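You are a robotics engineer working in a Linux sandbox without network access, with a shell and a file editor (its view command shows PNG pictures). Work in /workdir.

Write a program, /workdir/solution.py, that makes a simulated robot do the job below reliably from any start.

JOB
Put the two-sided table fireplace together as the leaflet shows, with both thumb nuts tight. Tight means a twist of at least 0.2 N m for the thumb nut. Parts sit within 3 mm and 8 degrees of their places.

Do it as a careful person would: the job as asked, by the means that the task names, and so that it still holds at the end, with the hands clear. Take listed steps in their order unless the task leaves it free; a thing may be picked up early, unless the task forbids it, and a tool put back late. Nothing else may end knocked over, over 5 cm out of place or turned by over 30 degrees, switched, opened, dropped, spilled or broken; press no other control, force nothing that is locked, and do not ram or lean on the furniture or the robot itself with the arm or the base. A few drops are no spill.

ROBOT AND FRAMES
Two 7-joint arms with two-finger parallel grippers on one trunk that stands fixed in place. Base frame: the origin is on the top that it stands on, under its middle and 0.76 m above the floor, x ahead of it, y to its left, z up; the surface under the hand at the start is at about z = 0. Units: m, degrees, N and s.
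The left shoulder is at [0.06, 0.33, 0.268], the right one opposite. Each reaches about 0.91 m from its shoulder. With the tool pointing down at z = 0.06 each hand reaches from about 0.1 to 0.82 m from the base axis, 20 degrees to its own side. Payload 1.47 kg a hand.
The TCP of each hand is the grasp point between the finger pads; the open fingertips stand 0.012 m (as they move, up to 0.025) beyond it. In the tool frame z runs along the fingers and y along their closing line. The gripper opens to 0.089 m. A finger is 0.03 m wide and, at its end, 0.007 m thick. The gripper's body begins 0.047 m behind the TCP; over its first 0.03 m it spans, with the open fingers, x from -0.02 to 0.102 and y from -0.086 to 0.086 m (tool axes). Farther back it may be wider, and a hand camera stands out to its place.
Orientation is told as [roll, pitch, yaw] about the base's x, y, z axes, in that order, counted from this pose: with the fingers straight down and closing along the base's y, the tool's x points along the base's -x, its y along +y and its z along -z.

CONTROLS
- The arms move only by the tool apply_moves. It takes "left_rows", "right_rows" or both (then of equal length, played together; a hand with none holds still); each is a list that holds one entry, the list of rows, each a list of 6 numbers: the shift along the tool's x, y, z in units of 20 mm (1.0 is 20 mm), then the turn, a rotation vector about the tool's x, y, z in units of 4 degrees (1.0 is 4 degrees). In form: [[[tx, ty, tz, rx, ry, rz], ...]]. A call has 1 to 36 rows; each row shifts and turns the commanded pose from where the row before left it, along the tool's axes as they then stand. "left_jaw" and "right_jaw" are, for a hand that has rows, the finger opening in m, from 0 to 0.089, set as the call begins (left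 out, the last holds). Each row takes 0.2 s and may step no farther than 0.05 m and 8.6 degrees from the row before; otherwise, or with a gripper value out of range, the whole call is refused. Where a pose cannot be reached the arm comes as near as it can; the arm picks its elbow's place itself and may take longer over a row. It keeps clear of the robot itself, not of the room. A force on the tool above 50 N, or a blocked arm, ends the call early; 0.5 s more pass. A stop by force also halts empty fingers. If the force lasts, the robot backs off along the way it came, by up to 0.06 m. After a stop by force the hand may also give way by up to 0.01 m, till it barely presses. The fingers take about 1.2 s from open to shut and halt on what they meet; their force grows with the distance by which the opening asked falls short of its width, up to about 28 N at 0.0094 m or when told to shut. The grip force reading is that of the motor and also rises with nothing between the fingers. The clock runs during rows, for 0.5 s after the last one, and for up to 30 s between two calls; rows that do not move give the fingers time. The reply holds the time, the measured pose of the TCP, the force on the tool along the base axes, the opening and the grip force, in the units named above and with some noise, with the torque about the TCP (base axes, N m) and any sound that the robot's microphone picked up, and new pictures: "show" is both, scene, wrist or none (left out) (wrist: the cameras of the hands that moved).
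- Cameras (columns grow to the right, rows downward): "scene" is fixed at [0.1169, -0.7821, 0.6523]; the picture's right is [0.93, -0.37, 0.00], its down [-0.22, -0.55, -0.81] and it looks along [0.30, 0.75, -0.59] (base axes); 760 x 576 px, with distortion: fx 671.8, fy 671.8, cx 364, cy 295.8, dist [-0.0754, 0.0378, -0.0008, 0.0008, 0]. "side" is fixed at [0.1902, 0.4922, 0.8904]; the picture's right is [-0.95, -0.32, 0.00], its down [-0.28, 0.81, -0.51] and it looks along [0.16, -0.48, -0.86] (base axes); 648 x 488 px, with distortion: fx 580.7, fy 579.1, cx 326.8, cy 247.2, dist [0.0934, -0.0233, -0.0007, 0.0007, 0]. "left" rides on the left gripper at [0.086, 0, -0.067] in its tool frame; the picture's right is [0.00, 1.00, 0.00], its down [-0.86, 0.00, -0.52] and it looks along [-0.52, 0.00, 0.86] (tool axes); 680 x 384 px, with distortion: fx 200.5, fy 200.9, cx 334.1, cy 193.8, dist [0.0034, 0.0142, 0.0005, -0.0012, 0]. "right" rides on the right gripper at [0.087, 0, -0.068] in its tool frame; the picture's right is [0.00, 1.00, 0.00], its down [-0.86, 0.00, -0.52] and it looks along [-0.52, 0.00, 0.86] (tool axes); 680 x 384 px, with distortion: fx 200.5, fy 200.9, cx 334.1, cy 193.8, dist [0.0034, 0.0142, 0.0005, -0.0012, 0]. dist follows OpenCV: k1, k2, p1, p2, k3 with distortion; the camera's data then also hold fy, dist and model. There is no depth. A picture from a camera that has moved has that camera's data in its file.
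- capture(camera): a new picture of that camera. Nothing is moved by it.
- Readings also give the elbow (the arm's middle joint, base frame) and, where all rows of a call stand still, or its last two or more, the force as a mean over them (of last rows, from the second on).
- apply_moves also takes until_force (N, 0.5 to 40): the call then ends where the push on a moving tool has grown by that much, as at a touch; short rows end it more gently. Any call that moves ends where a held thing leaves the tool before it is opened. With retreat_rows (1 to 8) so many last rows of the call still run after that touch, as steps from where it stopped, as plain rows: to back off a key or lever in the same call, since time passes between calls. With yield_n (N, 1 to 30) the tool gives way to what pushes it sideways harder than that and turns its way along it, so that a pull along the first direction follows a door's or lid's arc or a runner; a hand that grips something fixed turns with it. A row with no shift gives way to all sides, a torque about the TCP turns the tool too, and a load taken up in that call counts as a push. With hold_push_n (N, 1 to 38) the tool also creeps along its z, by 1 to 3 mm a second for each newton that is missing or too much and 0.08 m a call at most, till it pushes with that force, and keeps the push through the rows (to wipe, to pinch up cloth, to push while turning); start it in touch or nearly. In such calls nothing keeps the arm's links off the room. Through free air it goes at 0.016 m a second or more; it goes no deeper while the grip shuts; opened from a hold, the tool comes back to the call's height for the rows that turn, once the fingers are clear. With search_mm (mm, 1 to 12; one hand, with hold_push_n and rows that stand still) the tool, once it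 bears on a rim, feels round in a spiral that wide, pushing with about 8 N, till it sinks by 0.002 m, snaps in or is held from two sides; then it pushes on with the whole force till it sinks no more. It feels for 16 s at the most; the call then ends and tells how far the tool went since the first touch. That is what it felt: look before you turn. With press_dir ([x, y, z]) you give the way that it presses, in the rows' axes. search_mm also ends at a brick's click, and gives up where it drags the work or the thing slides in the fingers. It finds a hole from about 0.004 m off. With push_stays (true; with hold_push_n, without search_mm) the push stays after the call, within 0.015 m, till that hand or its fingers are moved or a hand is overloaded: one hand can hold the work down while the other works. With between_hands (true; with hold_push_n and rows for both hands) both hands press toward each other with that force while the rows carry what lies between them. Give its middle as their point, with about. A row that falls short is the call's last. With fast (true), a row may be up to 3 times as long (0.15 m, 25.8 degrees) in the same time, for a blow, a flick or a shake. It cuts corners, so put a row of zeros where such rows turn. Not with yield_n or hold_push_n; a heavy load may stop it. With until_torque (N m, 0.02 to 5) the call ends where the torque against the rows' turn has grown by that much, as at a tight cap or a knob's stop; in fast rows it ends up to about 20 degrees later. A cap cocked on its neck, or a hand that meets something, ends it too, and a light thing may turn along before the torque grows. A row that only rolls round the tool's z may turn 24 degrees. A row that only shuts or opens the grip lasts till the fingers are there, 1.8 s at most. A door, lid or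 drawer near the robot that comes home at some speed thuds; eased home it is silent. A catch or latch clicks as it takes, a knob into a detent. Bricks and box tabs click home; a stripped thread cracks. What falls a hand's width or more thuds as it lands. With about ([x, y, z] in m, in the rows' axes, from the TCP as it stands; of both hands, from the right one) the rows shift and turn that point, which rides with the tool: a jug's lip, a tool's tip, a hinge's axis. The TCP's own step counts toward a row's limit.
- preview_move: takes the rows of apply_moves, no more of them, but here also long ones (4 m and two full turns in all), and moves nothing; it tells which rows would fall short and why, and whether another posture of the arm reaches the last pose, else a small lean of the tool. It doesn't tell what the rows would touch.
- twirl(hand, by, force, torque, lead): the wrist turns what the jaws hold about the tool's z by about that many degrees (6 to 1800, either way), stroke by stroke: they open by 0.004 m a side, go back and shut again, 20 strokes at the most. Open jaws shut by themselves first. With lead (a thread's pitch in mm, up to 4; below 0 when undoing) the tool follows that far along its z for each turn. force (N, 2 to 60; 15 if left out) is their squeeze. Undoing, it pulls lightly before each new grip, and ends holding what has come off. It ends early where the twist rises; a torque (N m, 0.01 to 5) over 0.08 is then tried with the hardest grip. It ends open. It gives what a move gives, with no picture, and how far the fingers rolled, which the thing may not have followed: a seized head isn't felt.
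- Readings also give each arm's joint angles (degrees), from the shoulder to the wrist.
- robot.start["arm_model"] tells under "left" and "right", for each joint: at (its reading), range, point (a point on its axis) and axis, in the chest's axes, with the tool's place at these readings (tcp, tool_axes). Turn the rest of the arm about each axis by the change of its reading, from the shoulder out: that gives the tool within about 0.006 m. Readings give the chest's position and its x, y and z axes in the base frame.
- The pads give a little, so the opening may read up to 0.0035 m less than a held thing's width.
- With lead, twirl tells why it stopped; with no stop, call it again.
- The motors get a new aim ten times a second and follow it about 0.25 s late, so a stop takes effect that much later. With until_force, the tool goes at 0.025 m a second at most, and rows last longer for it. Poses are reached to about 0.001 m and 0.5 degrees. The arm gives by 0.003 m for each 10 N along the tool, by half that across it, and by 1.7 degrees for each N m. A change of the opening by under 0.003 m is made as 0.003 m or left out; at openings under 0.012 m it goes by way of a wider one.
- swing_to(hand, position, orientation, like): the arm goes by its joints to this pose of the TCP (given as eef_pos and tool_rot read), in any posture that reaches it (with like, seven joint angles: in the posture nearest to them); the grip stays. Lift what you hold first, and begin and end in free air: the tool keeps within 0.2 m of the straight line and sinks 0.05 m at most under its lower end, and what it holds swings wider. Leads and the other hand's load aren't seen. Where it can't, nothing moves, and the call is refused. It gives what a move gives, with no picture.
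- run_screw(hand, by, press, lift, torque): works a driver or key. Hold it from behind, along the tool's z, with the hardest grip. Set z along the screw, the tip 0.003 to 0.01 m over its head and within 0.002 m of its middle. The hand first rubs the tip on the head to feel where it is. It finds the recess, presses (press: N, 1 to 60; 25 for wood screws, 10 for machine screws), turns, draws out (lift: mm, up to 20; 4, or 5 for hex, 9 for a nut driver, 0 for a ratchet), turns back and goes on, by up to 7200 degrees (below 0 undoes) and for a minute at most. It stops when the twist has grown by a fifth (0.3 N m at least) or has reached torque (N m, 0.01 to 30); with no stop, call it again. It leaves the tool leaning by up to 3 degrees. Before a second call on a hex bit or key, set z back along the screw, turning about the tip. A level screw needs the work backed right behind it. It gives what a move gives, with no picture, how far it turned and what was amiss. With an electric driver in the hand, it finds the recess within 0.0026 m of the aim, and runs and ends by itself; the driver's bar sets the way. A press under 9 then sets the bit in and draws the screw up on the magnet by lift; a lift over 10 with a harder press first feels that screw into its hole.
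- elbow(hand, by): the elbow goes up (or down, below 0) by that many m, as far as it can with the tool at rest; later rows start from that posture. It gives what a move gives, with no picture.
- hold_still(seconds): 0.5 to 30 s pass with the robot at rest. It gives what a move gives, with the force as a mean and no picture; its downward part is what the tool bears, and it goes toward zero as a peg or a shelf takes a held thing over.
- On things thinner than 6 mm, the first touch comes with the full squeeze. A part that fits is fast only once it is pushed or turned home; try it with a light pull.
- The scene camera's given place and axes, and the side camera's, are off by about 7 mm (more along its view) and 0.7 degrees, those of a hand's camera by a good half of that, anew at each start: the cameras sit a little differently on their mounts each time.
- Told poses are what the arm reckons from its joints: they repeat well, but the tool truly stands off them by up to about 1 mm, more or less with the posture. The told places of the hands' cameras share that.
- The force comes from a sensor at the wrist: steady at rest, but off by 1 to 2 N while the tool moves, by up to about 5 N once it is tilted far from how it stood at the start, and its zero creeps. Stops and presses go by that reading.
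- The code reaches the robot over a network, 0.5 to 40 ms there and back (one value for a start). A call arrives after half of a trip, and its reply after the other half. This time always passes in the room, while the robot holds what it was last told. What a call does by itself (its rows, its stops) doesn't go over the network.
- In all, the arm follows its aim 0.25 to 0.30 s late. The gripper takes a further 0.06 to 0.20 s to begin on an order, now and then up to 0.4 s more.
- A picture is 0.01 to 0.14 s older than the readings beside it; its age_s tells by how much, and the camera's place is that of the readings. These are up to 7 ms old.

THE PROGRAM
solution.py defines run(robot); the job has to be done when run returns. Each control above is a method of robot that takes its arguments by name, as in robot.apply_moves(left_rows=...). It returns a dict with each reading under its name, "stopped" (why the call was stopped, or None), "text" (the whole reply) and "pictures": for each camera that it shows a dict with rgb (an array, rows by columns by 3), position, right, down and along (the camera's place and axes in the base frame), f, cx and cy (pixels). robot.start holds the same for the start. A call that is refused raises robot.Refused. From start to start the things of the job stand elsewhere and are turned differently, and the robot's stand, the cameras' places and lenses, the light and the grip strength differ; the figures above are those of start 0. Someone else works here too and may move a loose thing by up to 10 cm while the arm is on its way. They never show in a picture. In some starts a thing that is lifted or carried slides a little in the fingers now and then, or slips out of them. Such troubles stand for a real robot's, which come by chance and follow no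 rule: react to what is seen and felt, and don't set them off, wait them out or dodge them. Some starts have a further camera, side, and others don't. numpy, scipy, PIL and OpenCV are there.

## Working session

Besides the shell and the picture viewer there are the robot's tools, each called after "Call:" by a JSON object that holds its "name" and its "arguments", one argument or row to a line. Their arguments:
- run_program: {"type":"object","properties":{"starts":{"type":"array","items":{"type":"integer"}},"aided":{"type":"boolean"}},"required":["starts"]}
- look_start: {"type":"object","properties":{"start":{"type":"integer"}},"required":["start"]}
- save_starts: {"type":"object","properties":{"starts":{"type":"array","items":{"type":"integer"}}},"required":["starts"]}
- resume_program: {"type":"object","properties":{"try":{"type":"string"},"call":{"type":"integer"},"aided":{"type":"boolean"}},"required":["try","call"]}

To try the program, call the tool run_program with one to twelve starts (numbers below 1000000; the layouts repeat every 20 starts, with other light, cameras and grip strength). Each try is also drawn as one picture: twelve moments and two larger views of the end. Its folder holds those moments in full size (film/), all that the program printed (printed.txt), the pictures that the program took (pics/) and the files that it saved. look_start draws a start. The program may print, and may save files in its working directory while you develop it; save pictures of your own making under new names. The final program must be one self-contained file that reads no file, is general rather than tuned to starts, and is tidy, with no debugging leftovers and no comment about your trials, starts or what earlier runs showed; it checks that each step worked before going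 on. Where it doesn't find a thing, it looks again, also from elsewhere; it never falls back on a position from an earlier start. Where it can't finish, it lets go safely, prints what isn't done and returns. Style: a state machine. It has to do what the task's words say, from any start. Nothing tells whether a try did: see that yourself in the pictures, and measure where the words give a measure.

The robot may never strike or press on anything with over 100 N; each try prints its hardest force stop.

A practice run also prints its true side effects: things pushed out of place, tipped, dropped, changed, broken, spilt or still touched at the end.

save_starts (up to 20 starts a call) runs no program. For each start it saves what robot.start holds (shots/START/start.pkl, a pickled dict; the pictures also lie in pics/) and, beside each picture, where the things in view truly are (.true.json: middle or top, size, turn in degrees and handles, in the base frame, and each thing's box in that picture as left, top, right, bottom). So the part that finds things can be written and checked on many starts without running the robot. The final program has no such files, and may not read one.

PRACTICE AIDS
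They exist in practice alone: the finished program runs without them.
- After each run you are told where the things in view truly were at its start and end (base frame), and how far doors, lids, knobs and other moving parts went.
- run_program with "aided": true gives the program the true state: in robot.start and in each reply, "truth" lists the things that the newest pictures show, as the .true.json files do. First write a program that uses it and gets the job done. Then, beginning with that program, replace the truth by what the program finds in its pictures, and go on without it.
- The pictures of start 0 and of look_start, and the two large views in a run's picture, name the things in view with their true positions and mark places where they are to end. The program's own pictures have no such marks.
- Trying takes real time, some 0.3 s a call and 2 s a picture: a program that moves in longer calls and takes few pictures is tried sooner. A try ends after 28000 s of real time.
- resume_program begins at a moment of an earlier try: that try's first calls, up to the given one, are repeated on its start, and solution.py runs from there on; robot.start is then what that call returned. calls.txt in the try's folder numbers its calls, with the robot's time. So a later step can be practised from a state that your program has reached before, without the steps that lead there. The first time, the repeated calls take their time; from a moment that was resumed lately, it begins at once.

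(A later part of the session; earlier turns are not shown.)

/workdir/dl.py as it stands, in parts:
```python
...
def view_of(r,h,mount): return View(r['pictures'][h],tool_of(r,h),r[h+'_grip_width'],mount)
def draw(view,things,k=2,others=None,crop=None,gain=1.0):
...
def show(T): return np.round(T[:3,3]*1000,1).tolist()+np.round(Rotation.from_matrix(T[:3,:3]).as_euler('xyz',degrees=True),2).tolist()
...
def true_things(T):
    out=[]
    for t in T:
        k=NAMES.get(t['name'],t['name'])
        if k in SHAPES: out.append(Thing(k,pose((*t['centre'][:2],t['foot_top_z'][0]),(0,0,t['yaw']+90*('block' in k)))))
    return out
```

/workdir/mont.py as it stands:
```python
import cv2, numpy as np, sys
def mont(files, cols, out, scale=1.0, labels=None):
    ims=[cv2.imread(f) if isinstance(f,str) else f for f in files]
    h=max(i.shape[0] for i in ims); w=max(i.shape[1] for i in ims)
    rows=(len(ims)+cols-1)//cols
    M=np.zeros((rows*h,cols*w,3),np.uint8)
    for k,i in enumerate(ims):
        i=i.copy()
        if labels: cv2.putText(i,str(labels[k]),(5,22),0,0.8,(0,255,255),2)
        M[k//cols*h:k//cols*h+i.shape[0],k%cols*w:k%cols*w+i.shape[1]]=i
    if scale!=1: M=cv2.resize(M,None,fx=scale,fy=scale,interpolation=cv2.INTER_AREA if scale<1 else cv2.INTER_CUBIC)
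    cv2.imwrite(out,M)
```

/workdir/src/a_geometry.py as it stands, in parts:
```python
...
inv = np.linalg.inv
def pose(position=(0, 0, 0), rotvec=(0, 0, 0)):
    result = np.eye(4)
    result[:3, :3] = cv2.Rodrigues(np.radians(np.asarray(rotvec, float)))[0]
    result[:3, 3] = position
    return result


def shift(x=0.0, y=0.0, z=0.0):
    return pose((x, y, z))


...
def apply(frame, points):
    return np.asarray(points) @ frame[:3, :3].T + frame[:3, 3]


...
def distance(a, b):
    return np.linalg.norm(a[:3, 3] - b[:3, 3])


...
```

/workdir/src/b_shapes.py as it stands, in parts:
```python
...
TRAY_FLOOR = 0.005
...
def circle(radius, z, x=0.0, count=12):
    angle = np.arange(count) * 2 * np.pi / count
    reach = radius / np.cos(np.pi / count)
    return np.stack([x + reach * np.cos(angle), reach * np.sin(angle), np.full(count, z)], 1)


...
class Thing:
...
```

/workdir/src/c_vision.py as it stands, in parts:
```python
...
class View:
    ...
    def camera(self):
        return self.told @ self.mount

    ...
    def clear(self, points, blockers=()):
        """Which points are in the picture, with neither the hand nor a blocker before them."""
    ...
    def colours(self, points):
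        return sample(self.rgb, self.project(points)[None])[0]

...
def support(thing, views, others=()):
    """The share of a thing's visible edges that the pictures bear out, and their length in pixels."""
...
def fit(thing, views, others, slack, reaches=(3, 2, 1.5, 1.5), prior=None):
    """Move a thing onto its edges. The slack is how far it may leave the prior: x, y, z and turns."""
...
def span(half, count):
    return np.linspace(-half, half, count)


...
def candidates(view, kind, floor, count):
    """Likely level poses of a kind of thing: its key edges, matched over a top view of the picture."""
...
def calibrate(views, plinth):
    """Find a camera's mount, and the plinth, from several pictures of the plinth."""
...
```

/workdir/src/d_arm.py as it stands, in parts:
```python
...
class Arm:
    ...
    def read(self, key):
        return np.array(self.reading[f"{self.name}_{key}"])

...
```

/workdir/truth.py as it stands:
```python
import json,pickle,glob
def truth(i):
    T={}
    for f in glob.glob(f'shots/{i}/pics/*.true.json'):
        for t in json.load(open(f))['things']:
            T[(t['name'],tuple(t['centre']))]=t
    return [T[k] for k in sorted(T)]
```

```bash
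cd /workdir && python3 -c "
from truth import truth
for s in range(20):
    T=truth(s); print(s,sorted(set(t['name'] for t in T)))
for t in truth(17): print(t['name'],t['centre'],t.get('size'),t.get('yaw'))
"; python3 - <<'E'
import sys; sys.path.insert(0,'/workdir')
import os; os.chdir('/workdir')
from mont import mont
mont([f'shots/{i}/pics/000_scene.png' for i in (3,4,6,13,15,16,17,18,19)],3,'v/m.png',0.7,[3,4,6,13,15,16,17,18,19])
E
```

```text
0 ['brown log', 'burner', 'fireplace hood', 'fireplace plinth', 'glass pane', 'kettle lid', 'sandstone block', 'slate block', 'thumb nut', 'white log']
1 ['brown log', 'burner', 'fireplace hood', 'fireplace plinth', 'glass pane', 'kettle lid', 'sandstone block', 'slate block', 'thumb nut', 'white log']
2 ['brown log', 'burner', 'fireplace hood', 'fireplace plinth', 'glass pane', 'kettle lid', 'sandstone block', 'slate block', 'thumb nut', 'white log']
3 ['brown log', 'burner', 'fireplace hood', 'fireplace parts tray', 'glass pane', 'kettle lid', 'sandstone block', 'slate block', 'thumb nut', 'white log']
4 ['brown log', 'burner', 'fireplace hood', 'glass pane', 'kettle lid', 'leaflet', 'sandstone block', 'slate block', 'thumb nut', 'white log']
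5 ['brown log', 'burner', 'fireplace hood', 'fireplace plinth', 'glass pane', 'kettle lid', 'sandstone block', 'slate block', 'thumb nut', 'white log']
6 ['brown log', 'burner', 'fireplace hood', 'glass pane', 'kettle', 'kettle lid', 'sandstone block', 'slate block', 'thumb nut', 'white log']
7 ['brown log', 'burner', 'fireplace hood', 'fireplace plinth', 'glass pane', 'kettle lid', 'sandstone block', 'slate block', 'thumb nut', 'white log']
8 ['brown log', 'burner', 'fireplace hood', 'fireplace plinth', 'glass pane', 'kettle lid', 'sandstone block', 'slate block', 'thumb nut', 'white log']
9 ['brown log', 'burner', 'fireplace hood', 'fireplace plinth', 'glass pane', 'leaflet', 'sandstone block', 'slate block', 'thumb nut', 'white log']
10 ['brown log', 'burner', 'fireplace hood', 'fireplace plinth', 'glass pane', 'kettle lid', 'sandstone block', 'slate block', 'thumb nut', 'white log']
11 ['brown log', 'burner', 'fireplace hood', 'fireplace parts tray', 'fireplace plinth', 'glass pane', 'sandstone block', 'slate block', 'thumb nut', 'white log']
12 ['brown log', 'burner', 'fireplace hood', 'fireplace plinth', 'glass pane', 'kettle lid', 'sandstone block', 'slate block', 'thumb nut', 'white log']
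13 ['brown log', 'burner', 'fireplace hood', 'glass pane', 'kettle lid', 'leaflet', 'sandstone block', 'slate block', 'thumb nut', 'white log']
14 ['brown log', 'burner', 'fireplace hood', 'fireplace plinth', 'glass pane', 'kettle lid', 'sandstone block', 'slate block', 'thumb nut', 'white log']
15 ['brown log', 'burner', 'fireplace hood', 'glass pane', 'kettle lid', 'leaflet', 'sandstone block', 'slate block', 'thumb nut', 'white log']
16 ['brown log', 'burner', 'fireplace hood', 'fireplace parts tray', 'glass pane', 'kettle lid', 'sandstone block', 'slate block', 'thumb nut', 'white log']
17 ['brown log', 'burner', 'fireplace hood', 'glass pane', 'kettle', 'kettle lid', 'sandstone block', 'slate block', 'thumb nut', 'white log']
18 ['brown log', 'burner', 'fireplace hood', 'fireplace parts tray', 'glass pane', 'kettle lid', 'sandstone block', 'slate block', 'thumb nut', 'white log']
19 ['brown log', 'burner', 'fireplace hood', 'glass pane', 'kettle lid', 'leaflet', 'sandstone block', 'slate block', 'thumb nut', 'white log']
brown log [0.441, 0.221, 0.014] [0.1, 0.02, 0.018] -93.0
burner [0.383, 0.222, 0.035] [0.11, 0.034, 0.06] -89.0
fireplace hood [0.34, -0.355, 0.029] [0.244, 0.094, 0.048] 0.0
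glass pane [0.415, -0.258, 0.066] [0.14, 0.006, 0.121] 0.0
glass pane [0.415, -0.216, 0.066] [0.14, 0.006, 0.121] 0.0
kettle [0.457, 0.453, 0.114] [0.219, 0.156, 0.196] 165.0
kettle lid [0.484, 0.446, 0.215] None None
sandstone block [0.186, 0.273, 0.023] [0.04, 0.056, 0.036] -3.0
sandstone block [0.254, 0.176, 0.023] [0.04, 0.056, 0.036] 2.0
sandstone block [0.324, 0.175, 0.023] [0.04, 0.056, 0.036] -2.0
sandstone block [0.326, 0.271, 0.023] [0.04, 0.056, 0.036] 1.0
slate block [0.184, 0.177, 0.023] [0.04, 0.056, 0.036] -1.0
slate block [0.258, 0.286, 0.023] [0.04, 0.056, 0.036] 156.0
thumb nut [0.212, -0.269, 0.013] [0.026, 0.026, 0.016] 90.0
thumb nut [0.282, -0.269, 0.013] [0.026, 0.026, 0.016] 90.0
white log [0.245, -0.22, 0.014] [0.076, 0.02, 0.018] 0.0
```

View /workdir/v/m.png

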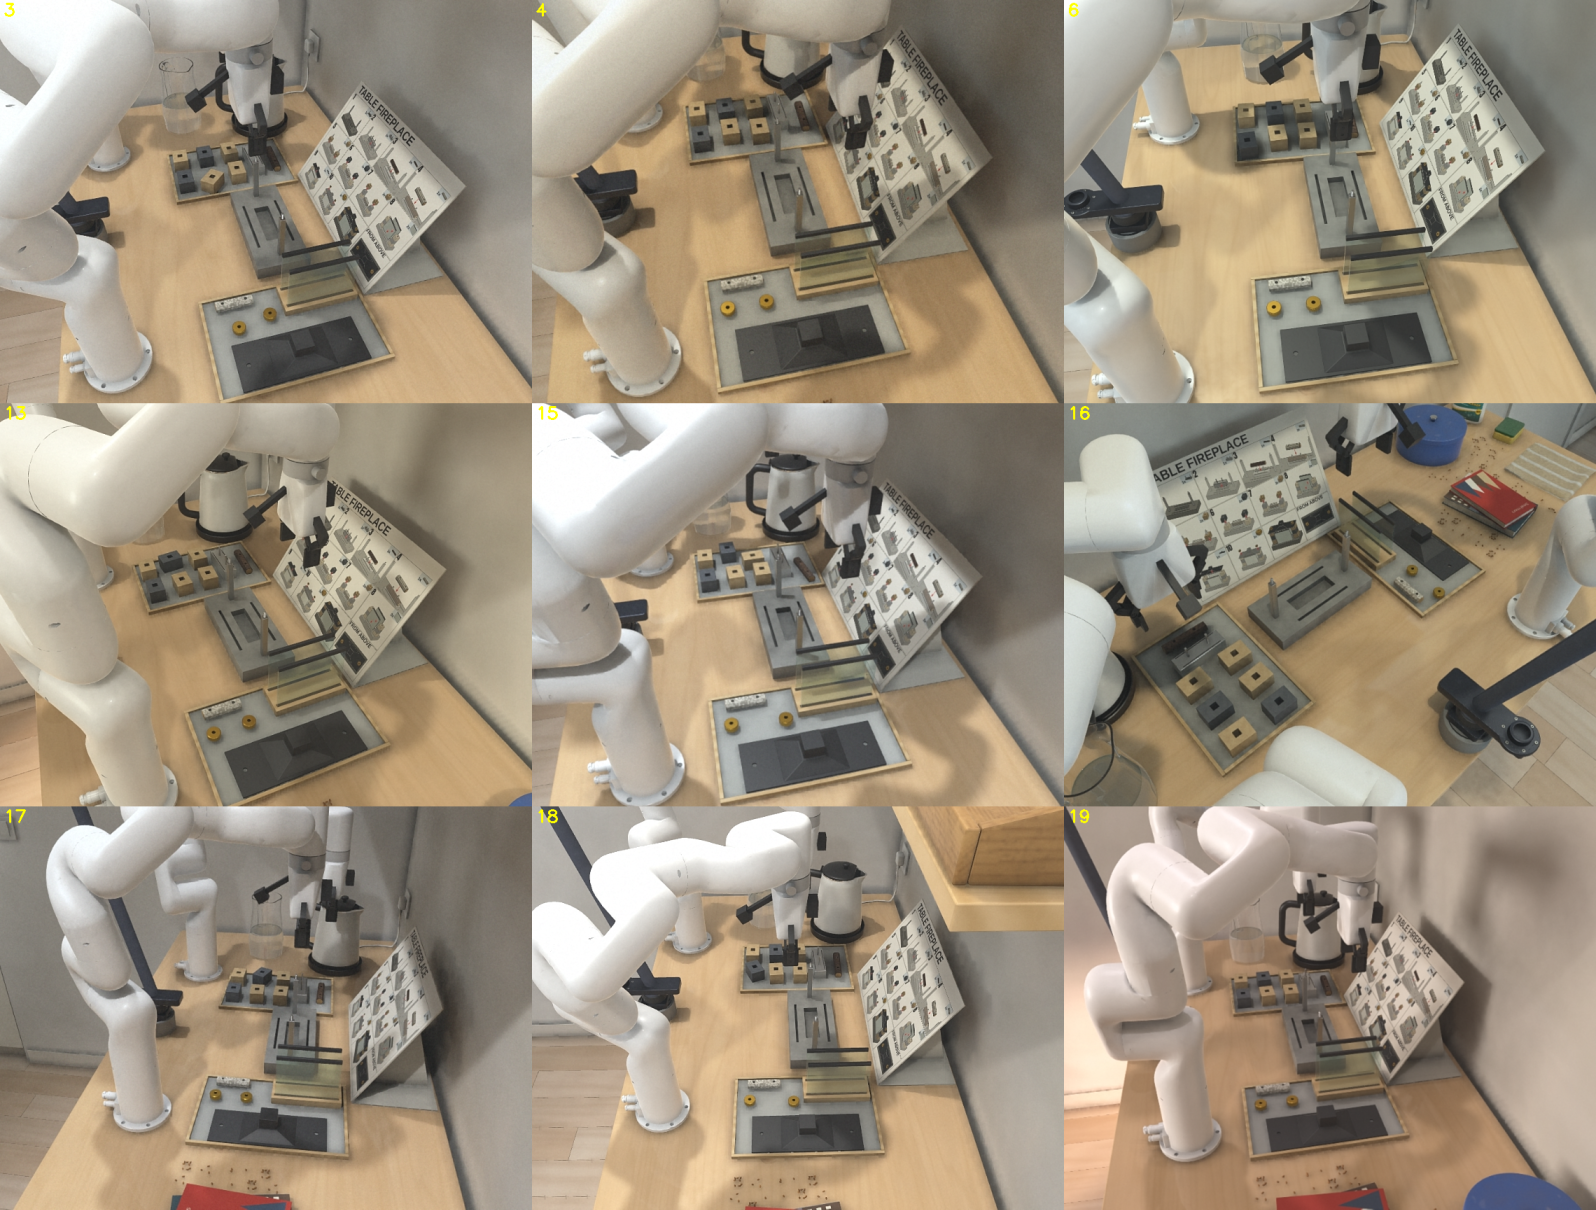

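```bash
cd /workdir && cat > t2.py <<'E'
exec(open('dl.py').read())
from truth import truth
out={}
PL={1:(.37,-.085),5:(.42,-.085),10:(.42,.065),12:(.42,-.135),17:(.37,-.035),11:(.42,-.085)}
for s in (1,5,10,12,17,11):
    L=pickle.load(open(f'runs/004_start{s}/log.pkl','rb'))
    P=Thing('plinth',pose((*PL[s],0),(0,0,-90)))
    ims=[]
    for k,h in enumerate(('left','right')):
        m=np.eye(4); V=[view_of(r,h,m) for hh,r in L[5*k:5*k+5]]
        pl=Thing('plinth',P.pose@shift(.005,-.004))
        t0=time.time(); ok=calibrate([V[0],V[1],V[4]],pl)
        print(s,h,ok,round(time.time()-t0,1),'mount',show(m),'plinth err',show(inv(P.pose)@pl.pose),np.array([support(pl,[v])[0] for v in V]))
        out[s,h]=m.copy(); out[s,h,'p']=pl.pose
        TT=[t for t in true_things(truth(s)) if t.kind!='tray']
        ims+=[draw(v,TT,1) for v in V]
    mont([ims[i+5*j] for i in range(5) for j in range(2)],2,f'v/s{s}.png')
pickle.dump(out,open('v/mounts.pkl','wb'))
E
python3 t2.py
```

```text
1 left True 2.7 mount [-0.2, 5.1, 0.3, -0.1, 0.11, -0.22] plinth err [-0.3, 0.0, -0.0, 0.03, -0.06, -0.19] [0.77 0.82 0.58 0.8  0.8 ]
1 right True 2.7 mount [-4.0, 3.6, -4.2, 0.07, -0.29, 0.49] plinth err [1.1, 0.6, -0.0, 0.05, -0.01, -0.08] [0.81 0.84 0.61 0.75 0.83]
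5 left True 2.5 mount [5.6, 0.8, -8.4, 0.28, 0.12, -0.07] plinth err [0.8, -0.5, 0.0, -0.06, -0.0, -0.35] [0.82 0.86 0.53 0.46 0.86]
5 right True 2.5 mount [5.9, -0.3, -3.2, 0.21, 0.01, 0.72] plinth err [0.5, -0.2, 0.0, -0.01, 0.05, -0.56] [0.8  0.81 0.14 0.15 0.82]
10 left True 2.5 mount [-3.9, -3.1, -3.1, 0.46, 0.25, -0.74] plinth err [1.0, 0.5, 0.0, 0.15, -0.08, 0.41] [0.83 0.87 0.42 0.3  0.86]
10 right True 2.6 mount [-0.0, 0.4, -7.1, 0.26, 0.08, 0.13] plinth err [-0.0, -1.0, -0.0, 0.02, -0.04, 0.02] [0.8  0.84 0.63 0.77 0.83]
12 left True 2.6 mount [-3.5, -6.9, 7.6, -0.14, -0.26, -0.05] plinth err [0.2, -0.5, -0.0, -0.1, -0.03, -0.23] [0.81 0.84 0.61 0.67 0.87]
12 right True 2.5 mount [2.9, 5.6, -12.4, -0.24, 0.1, -0.43] plinth err [-0.6, -1.0, 0.0, 0.03, -0.02, -0.18] [0.82 0.86 0.5  0.65 0.85]
17 left True 2.6 mount [1.4, -1.6, 3.9, 0.12, -0.03, 0.27] plinth err [0.2, -0.7, 0.0, -0.01, -0.01, -0.14] [0.8  0.8  0.56 0.77 0.8 ]
17 right True 2.6 mount [-2.9, -0.6, -4.9, 0.41, 0.35, 0.22] plinth err [-0.2, -0.0, 0.0, -0.08, -0.06, -0.21] [0.84 0.86 0.6  0.7  0.86]
11 left True 2.5 mount [-1.5, -2.7, 2.7, 0.3, 0.32, -0.31] plinth err [-0.3, 0.1, 0.0, -0.03, 0.08, 0.01] [0.79 0.84 0.66 0.81 0.8 ]
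11 right True 2.5 mount [-1.9, 2.9, -5.8, 0.07, 0.11, -0.41] plinth err [0.2, -1.3, -0.0, -0.04, 0.08, 0.7] [0.81 0.87 0.21 0.32 0.84]
```

View /workdir/v/s5.png

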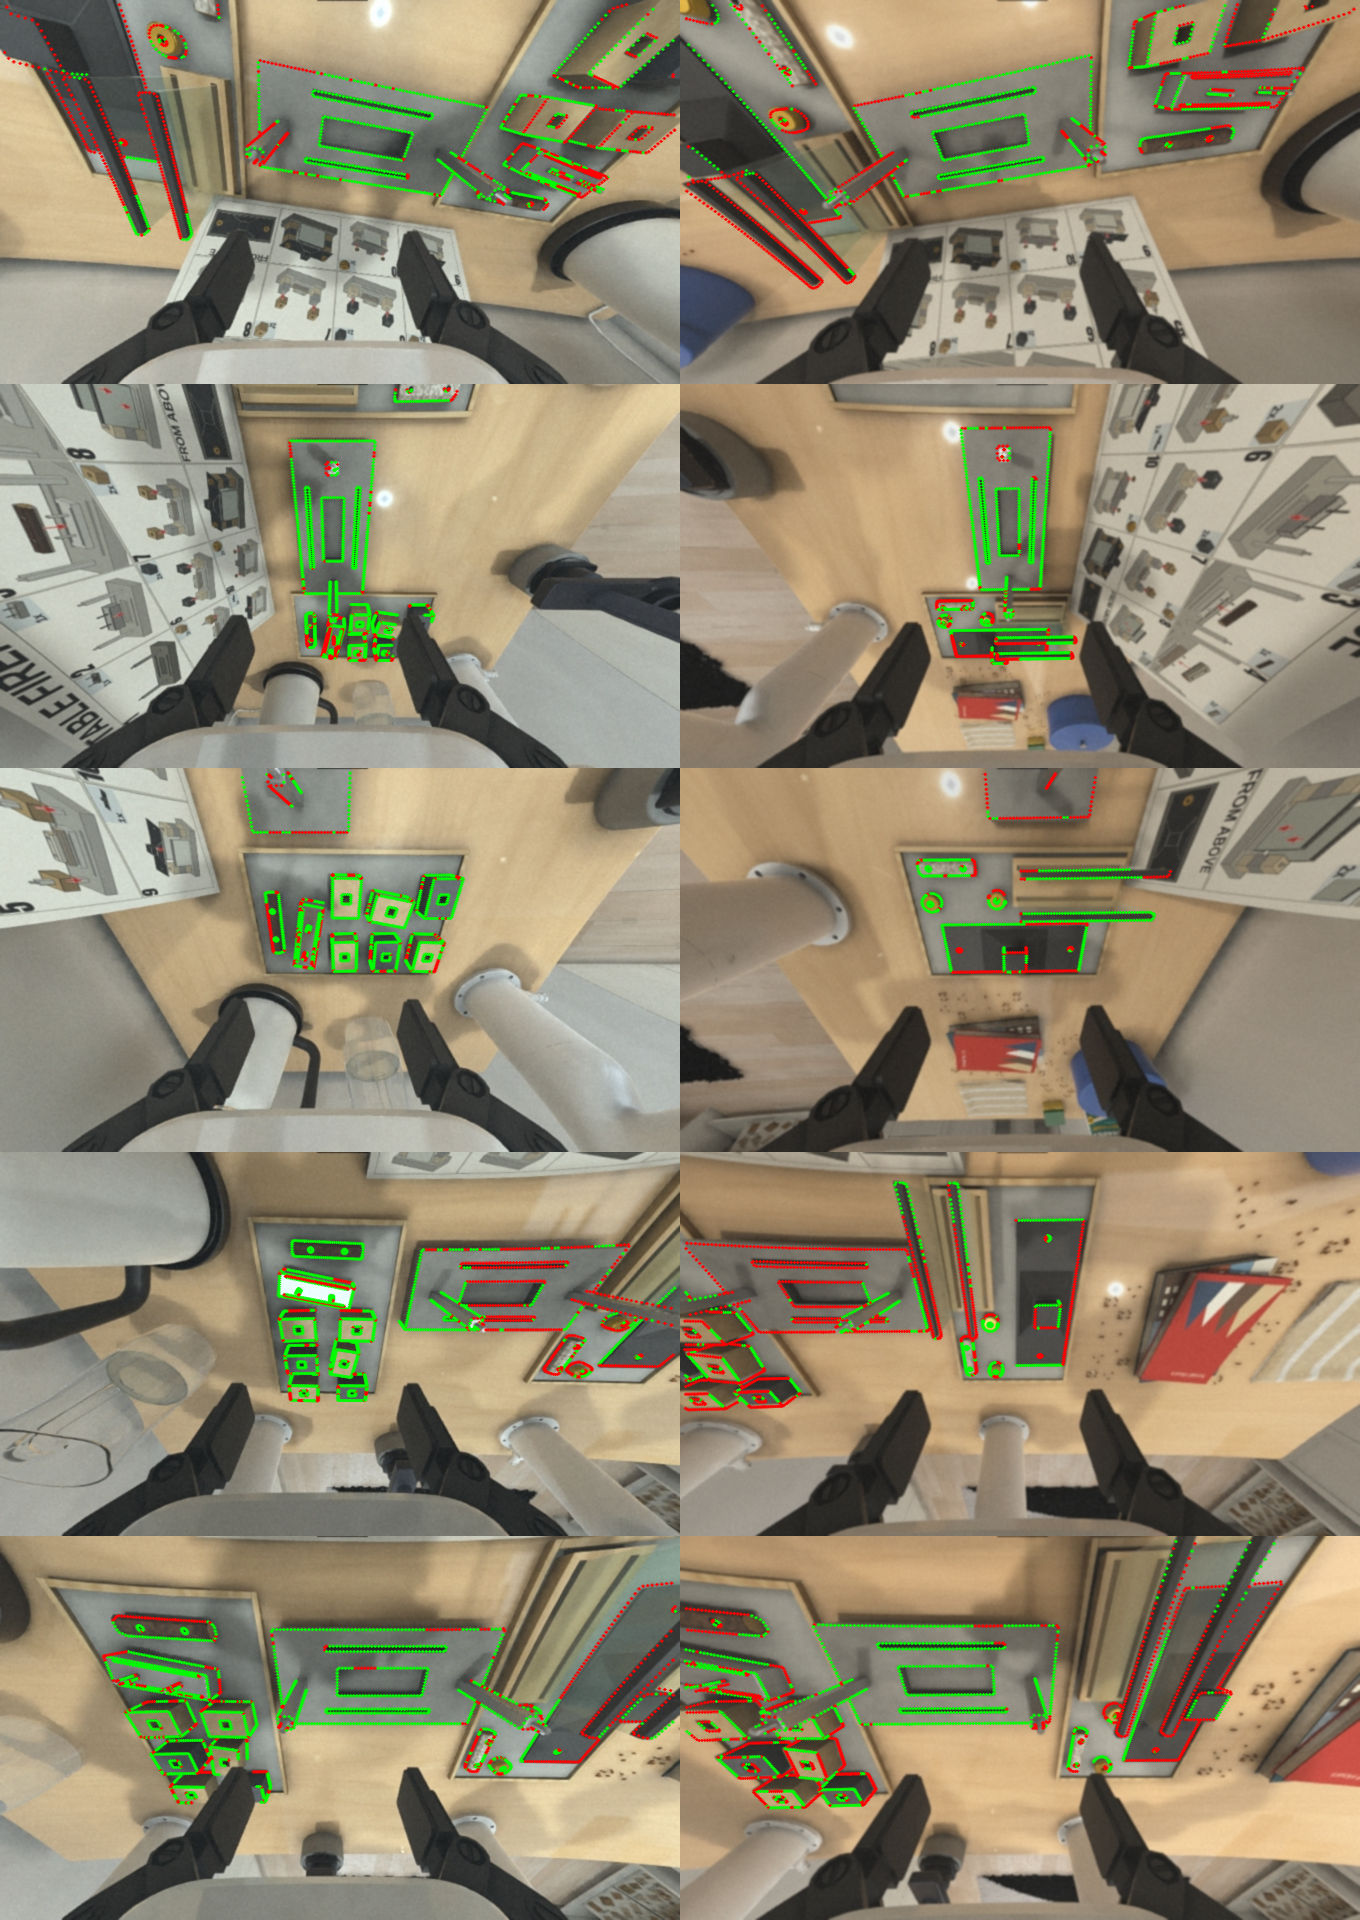

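```bash
cd /workdir && cat > t3.py <<'E'
exec(open('dl.py').read())
from truth import truth
M=pickle.load(open('v/mounts.pkl','rb'))
for s in (1,5,10,12,17,11):
    L=pickle.load(open(f'runs/004_start{s}/log.pkl','rb'))
    TT=[t for t in true_things(truth(s)) if t.kind not in('tray','plinth')]
    for k,h in enumerate(('left','right')):
        V=[view_of(r,h,M[s,h]) for hh,r in L[5*k:5*k+5]][2:4]
        pl=Thing('plinth',M[s,h,'p'])
        for kind in (('sandstone block','burner','brown log'),('hood','glass pane','thumb nut','white log'))[k]:
            tr=[t for t in TT if t.kind.split()[-1]==kind.split()[-1] and (('block' in kind) or t.kind==kind)]
            line=''
            for v in V:
                C=candidates(v,kind,TRAY_FLOOR,12)
                line+=' | '
                for c in C:
                    t=Thing(kind,c); d=min(distance(c,x.pose) for x in tr)
                    fit(t,V,[pl],(.02,.02,.004,.1,.1,20),(4,3,2,1.5))
                    d=min(distance(t.pose,x.pose) for x in tr)
                    line+=f"{'*' if d<.006 else ''}{int(100*support(t,V,[pl])[0])} "
            print(s,kind[:9].ljust(9),line)
E
time python3 t3.py
```

```text
1 sandstone  | *85 *87 *78 *87 *72 *70 22 20 12 17 28 35  | *85 *87 *88 *78 *70 *72 21 23 24 33 22 38 
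1 burner     | 29 *54 20 23 26 28 15 18 16 17 18 18  | 38 19 27 31 30 31 27 20 21 25 *54 27 
1 brown log  | *77 30 34 12 27 10 13 25 15 11 26 30  | *77 20 27 19 24 44 21 26 18 15 19 18 
1 hood       | 64 47 51 12 13 34 43 13 34 21 12 34  | 64 51 27 51 43 21 17 43 24 11 28 27 
1 glass pan  | *89 29 31 24 69 *77 25 42 43 35 44 28  | 47 21 24 65 *89 80 41 38 34 32 34 29 
1 thumb nut  | *81 *81 33 45 36 13 42 23 23 27 42 16  | *81 *81 33 45 25 42 23 40 43 29 26 0 
1 white log  | 37 28 22 37 42 30 *69 35 34 35 31 28  | 29 0 0 0 0 0 31 31 23 30 26 30 
5 sandstone  | *86 *88 *88 *82 *80 *75 28 29 30 29 26 43  | *86 *88 *88 *82 *80 *75 28 40 42 33 29 27 
5 burner     | *59 25 27 25 24 25 23 21 21 21 19 22  | 42 24 23 26 37 34 31 39 26 28 *59 18 
5 brown log  | *81 33 35 36 22 18 20 15 13 19 12 25  | *81 22 34 22 24 24 27 34 24 21 35 19 
5 hood       | 61 39 48 40 31 36 15 27 18 30 14 17  | 60 54 48 37 25 32 32 33 24 22 41 14 
5 glass pan  | *89 31 28 38 37 28 *71 26 27 28 26 30  | 65 *74 67 *89 75 23 12 54 50 24 23 33 
5 thumb nut  | *76 *79 33 50 32 35 23 25 41 20 33 20  | *75 *80 27 50 0 36 32 22 38 23 29 37 
5 white log  | 37 17 36 49 35 24 32 26 22 37 32 33  | 23 34 36 80 37 83 82 82 *68 0 0 0 
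10 sandstone  | *87 *82 *87 *91 *83 *82 32 34 27 25 35 18  | *91 *87 *87 *82 *83 *82 34 34 28 34 30 31 
10 burner     | 28 24 28 *72 28 26 23 26 23 25 25 24  | 44 28 26 28 *72 27 39 27 27 27 30 37 
10 brown log  | 40 22 17 *71 26 16 17 24 24 13 11 19  | 43 35 17 19 19 17 19 26 24 25 25 17 
10 hood       | *54 38 45 27 20 14 17 14 37 15 25 18  | *59 45 38 38 35 25 22 24 42 21 29 17 
10 glass pan  | *83 40 36 31 *74 68 25 28 40 27 40 29  | 46 37 *83 24 21 18 *74 35 67 34 23 42 
10 thumb nut  | *80 *80 29 48 29 36 45 43 27 14 22 29  | *80 *80 47 0 44 35 45 18 32 29 0 41 
10 white log  | 29 29 27 37 28 *42 39 31 33 23 21 22  | *71 41 0 30 41 46 13 0 28 32 0 24 
12 sandstone  | *91 *89 *82 *88 *86 *73 25 28 27 34 30 30  | *91 *89 *88 *86 *82 *73 25 23 21 34 25 27 
12 burner     | 29 *76 26 26 23 26 20 24 23 26 21 21  | 38 *76 33 33 36 26 25 28 27 19 39 37 
12 brown log  | 28 31 18 11 21 *85 30 12 17 26 19 23  | *84 20 27 20 22 17 19 16 17 22 36 16 
12 hood       | *50 42 41 45 40 29 25 40 37 13 14 13  | *55 58 42 33 53 44 31 41 47 34 29 23 
12 glass pan  | 50 48 49 50 *90 33 28 25 26 30 *73 41  | 46 61 26 22 68 31 *90 37 33 33 27 38 
12 thumb nut  | *83 *84 33 52 29 27 50 20 41 18 27 33  | *83 *84 52 27 46 39 0 41 42 32 17 20 
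12 white log  | 23 33 *78 37 32 25 31 26 32 21 33 26  | 31 22 39 22 16 14 29 22 28 26 26 35 
17 sandstone  | *83 *86 *86 *81 *75 *77 29 26 21 23 30 11  | *86 *86 *84 *75 *81 *77 36 29 20 21 37 14 
17 burner     | *54 21 24 23 20 18 15 19 21 30 18 21  | 36 31 27 25 21 28 39 31 25 30 21 18 
17 brown log  | *76 35 31 21 15 21 21 26 13 17 22 23  | *76 24 24 28 33 20 26 21 31 19 23 27 
17 hood       | *65 49 11 44 16 25 53 19 19 40 14 29  | *65 53 40 53 28 24 16 43 23 21 29 35 
17 glass pan  | *90 31 32 35 29 32 *83 33 34 35 25 33  | 44 19 24 *83 66 19 *90 34 26 33 17 39 
17 thumb nut  | *82 *84 31 53 38 25 24 29 22 25 18 22  | *81 *83 33 53 29 41 39 10 38 18 0 42 
17 white log  | 29 35 29 38 35 29 25 27 *47 23 29 40  | 51 13 26 2 0 29 27 22 *78 0 22 29 
11 sandstone  | *91 *89 *92 *80 *82 *75 27 25 25 15 24 22  | *91 *92 *89 *82 *80 *75 30 28 28 28 33 23 
11 burner     | 30 *72 23 21 21 21 28 19 19 21 20 20  | 40 21 *73 34 8 33 30 28 32 25 26 21 
11 brown log  | 37 30 19 13 12 25 14 *77 22 21 22 9  | *77 31 30 30 26 24 21 15 16 20 27 18 
11 hood       | *56 30 39 14 30 13 19 24 19 28 33 13  | 55 43 36 47 36 41 36 23 31 28 39 23 
11 glass pan  | *91 *64 29 27 10 25 25 44 35 35 30 44  | 62 59 25 *65 31 12 *93 22 30 22 18 36 
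11 thumb nut  | *78 *77 47 23 47 16 31 27 28 31 35 21  | *78 *77 47 0 47 26 27 29 27 29 29 17 
11 white log  | *41 33 28 33 33 34 42 30 31 37 25 26  | 27 *78 0 0 0 0 20 0 41 0 34 27 
real	2m22.327s
user	2m19.512s
sys	0m2.674s
```

```bash
cd /workdir
cat > t4.py <<'E'
exec(open('dl.py').read())
from truth import truth
M=pickle.load(open('v/mounts.pkl','rb'))
ims=[]
for s in (1,10,12):
    L=pickle.load(open(f'runs/004_start{s}/log.pkl','rb'))
    for k,h in enumerate(('left','right')):
        V=[view_of(r,h,M[s,h]) for hh,r in L[5*k:5*k+5]][2:4]
        for j,v in enumerate(V):
            im=v.rgb[:,:,::-1].astype('u1')
            c=im[40:240,200:500] if j==0 else im[30:270,190:490]
            ims.append(cv2.resize(c,None,fx=1.65,fy=1.65,interpolation=cv2.INTER_CUBIC))
mont(ims,4,'v/m.png')
E
python3 t4.py
```

```text
(no output)
```

View /workdir/v/m.png

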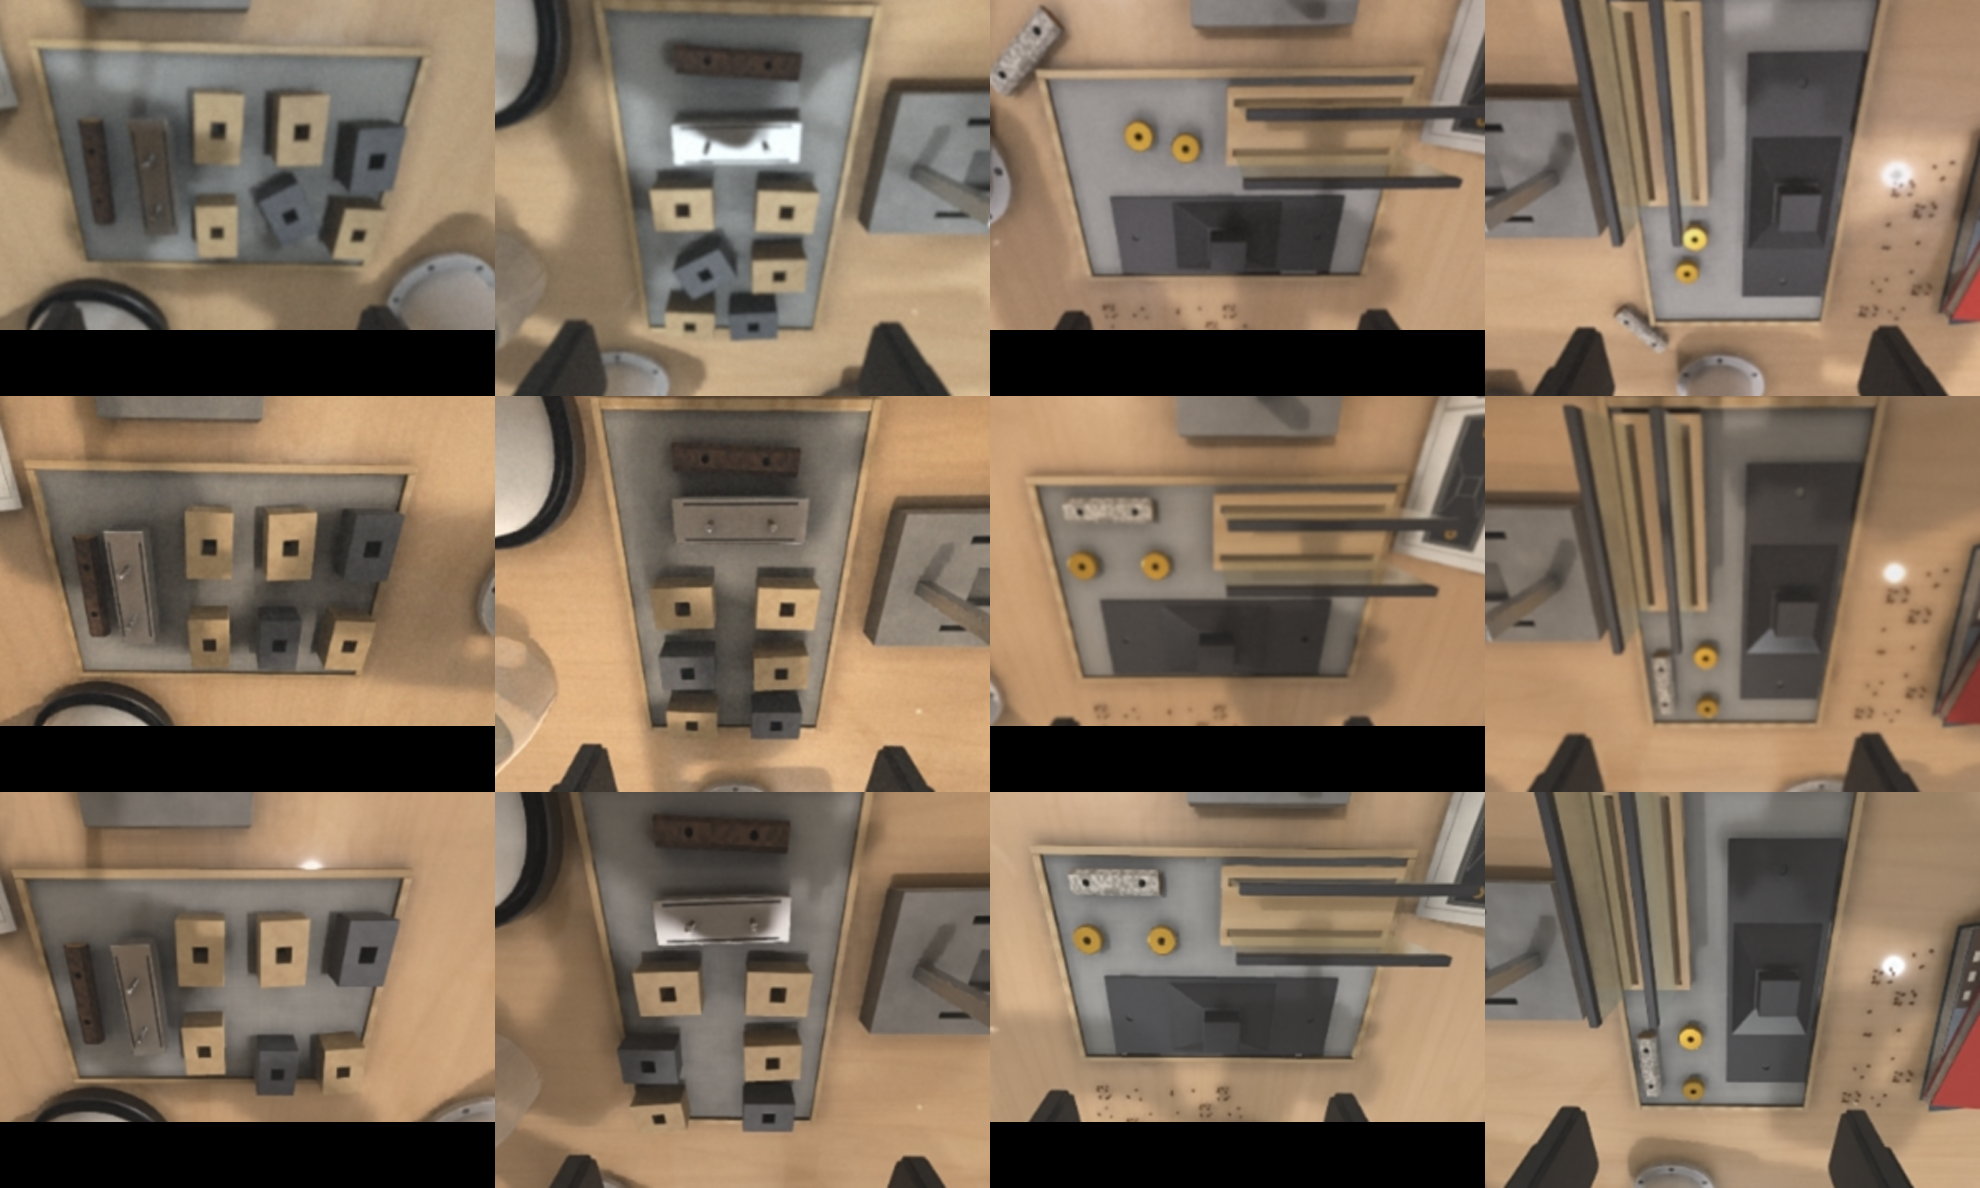

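```bash
cd /workdir && cat > t5.py <<'E'
exec(open('dl.py').read())
from truth import truth
M=pickle.load(open('v/mounts.pkl','rb'))
def patch(xs,ys,z): return np.array([(x,y,z) for x in xs for y in ys])
SK={'plinth':patch(span(.12,9),(-.052,-.028,.028,.052),.036),'sandstone block':patch((-.022,-.014,.014,.022),span(.014,3),.036),'burner':patch((-.045,-.035,-.01,0,.01,.035,.045),span(.008,3),.03),
'brown log':patch((-.044,-.034,-.012,0,.012,.034,.044),span(.003,3),.0178),'white log':patch((-.032,-.015,-.008,0,.008,.015,.032),span(.003,3),.0178),'hood':patch((-.11,-.085,-.07,.07,.085,.11),span(.035,3),.003),
'thumb nut':circle(.008,.016),'glass pane':patch(span(.06,9),(0,),.121)}
SK['slate block']=SK['sandstone block']
S={k:[] for k in SK}
for s in (1,5,10,12,17,11):
    L=pickle.load(open(f'runs/004_start{s}/log.pkl','rb'))
    TT=[t for t in true_things(truth(s)) if t.kind not in('tray','plinth')]
    for k,h in enumerate(('left','right')):
        V=[view_of(r,h,M[s,h]) for hh,r in L[5*k:5*k+5]]
        pl=Thing('plinth',M[s,h,'p'])
        G=[np.median(V[i].colours(apply(pl.pose,SK['plinth'])),0) for i in (0,1,4)]
        print(s,h,np.round(G).tolist()); g=np.mean(G,0)
        for t in TT:
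            for i,v in enumerate(V):
                p=apply(t.pose,SK[t.kind]); c=v.clear(p,[o for o in TT+[pl] if o is not t])
                if c.mean()>.7 and np.linalg.norm(t.pose[:2,3]-v.camera[:2,3])<.25:
                    l=np.log(np.median(v.colours(p[c]),0)/g); S[t.kind].append((l.mean(),l[0]-l[2],l[0]-l[1]))
for k,v in S.items():
    if v: print(k.ljust(16),len(v),*[np.percentile(np.array(v)[:,i],[0,5,50,95,100]) for i in range(3)])
E
python3 t5.py
```

```text
1 left [[111.0, 113.0, 110.0], [122.0, 123.0, 122.0], [117.0, 119.0, 116.0]]
1 right [[137.0, 131.0, 128.0], [140.0, 134.0, 132.0], [140.0, 134.0, 131.0]]
5 left [[122.0, 127.0, 122.0], [122.0, 127.0, 121.0], [125.0, 130.0, 124.0]]
5 right [[130.0, 127.0, 116.0], [132.0, 128.0, 117.0], [139.0, 135.0, 123.0]]
10 left [[121.0, 113.0, 102.0], [139.0, 128.0, 116.0], [135.0, 125.0, 111.0]]
10 right [[132.0, 121.0, 109.0], [129.0, 118.0, 107.0], [124.0, 114.0, 103.0]]
12 left [[115.0, 108.0, 100.0], [121.0, 113.0, 106.0], [109.0, 102.0, 95.0]]
12 right [[124.0, 122.0, 118.0], [129.0, 126.0, 123.0], [125.0, 122.0, 119.0]]
17 left [[117.0, 111.0, 106.0], [107.0, 101.0, 96.0], [106.0, 101.0, 95.0]]
17 right [[148.0, 144.0, 142.0], [145.0, 143.0, 141.0], [124.0, 120.0, 117.0]]
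11 left [[117.0, 113.0, 104.0], [121.0, 117.0, 109.0], [106.0, 102.0, 95.0]]
11 right [[125.0, 113.0, 101.0], [131.0, 118.0, 106.0], [127.0, 115.0, 102.0]]
sandstone block  59 [-0.13 -0.07  0.22  0.35  0.4 ] [0.29 0.3  0.33 0.37 0.4 ] [0.1  0.11 0.12 0.13 0.15]
burner           23 [-0.52 -0.35 -0.11  0.76  0.81] [-0.08 -0.07  0.05  0.2   0.24] [-0.03 -0.03  0.03  0.1   0.12]
brown log        20 [-0.82 -0.81 -0.65 -0.54 -0.47] [0.17 0.19 0.25 0.31 0.31] [0.13 0.13 0.16 0.19 0.19]
white log        20 [0.15 0.17 0.26 0.38 0.39] [0.03 0.03 0.04 0.05 0.06] [0.01 0.01 0.01 0.02 0.02]
hood             12 [-0.64 -0.61 -0.53 -0.45 -0.41] [-0.06 -0.06 -0.05 -0.04 -0.04] [-0.02 -0.01 -0.01  0.    0.01]
thumb nut        31 [-0.44 -0.28 -0.03  0.28  0.31] [0.62 0.71 0.93 1.01 1.06] [0.05 0.1  0.2  0.23 0.26]
glass pane       48 [-0.84 -0.79 -0.52 -0.2  -0.12] [-0.07 -0.05  0.    0.23  0.3 ] [-0.04 -0.02  0.01  0.1   0.12]
slate block      19 [-0.54 -0.53 -0.22 -0.08 -0.03] [-0.13 -0.12 -0.1  -0.07 -0.06] [-0.05 -0.04 -0.03 -0.02 -0.02]
```

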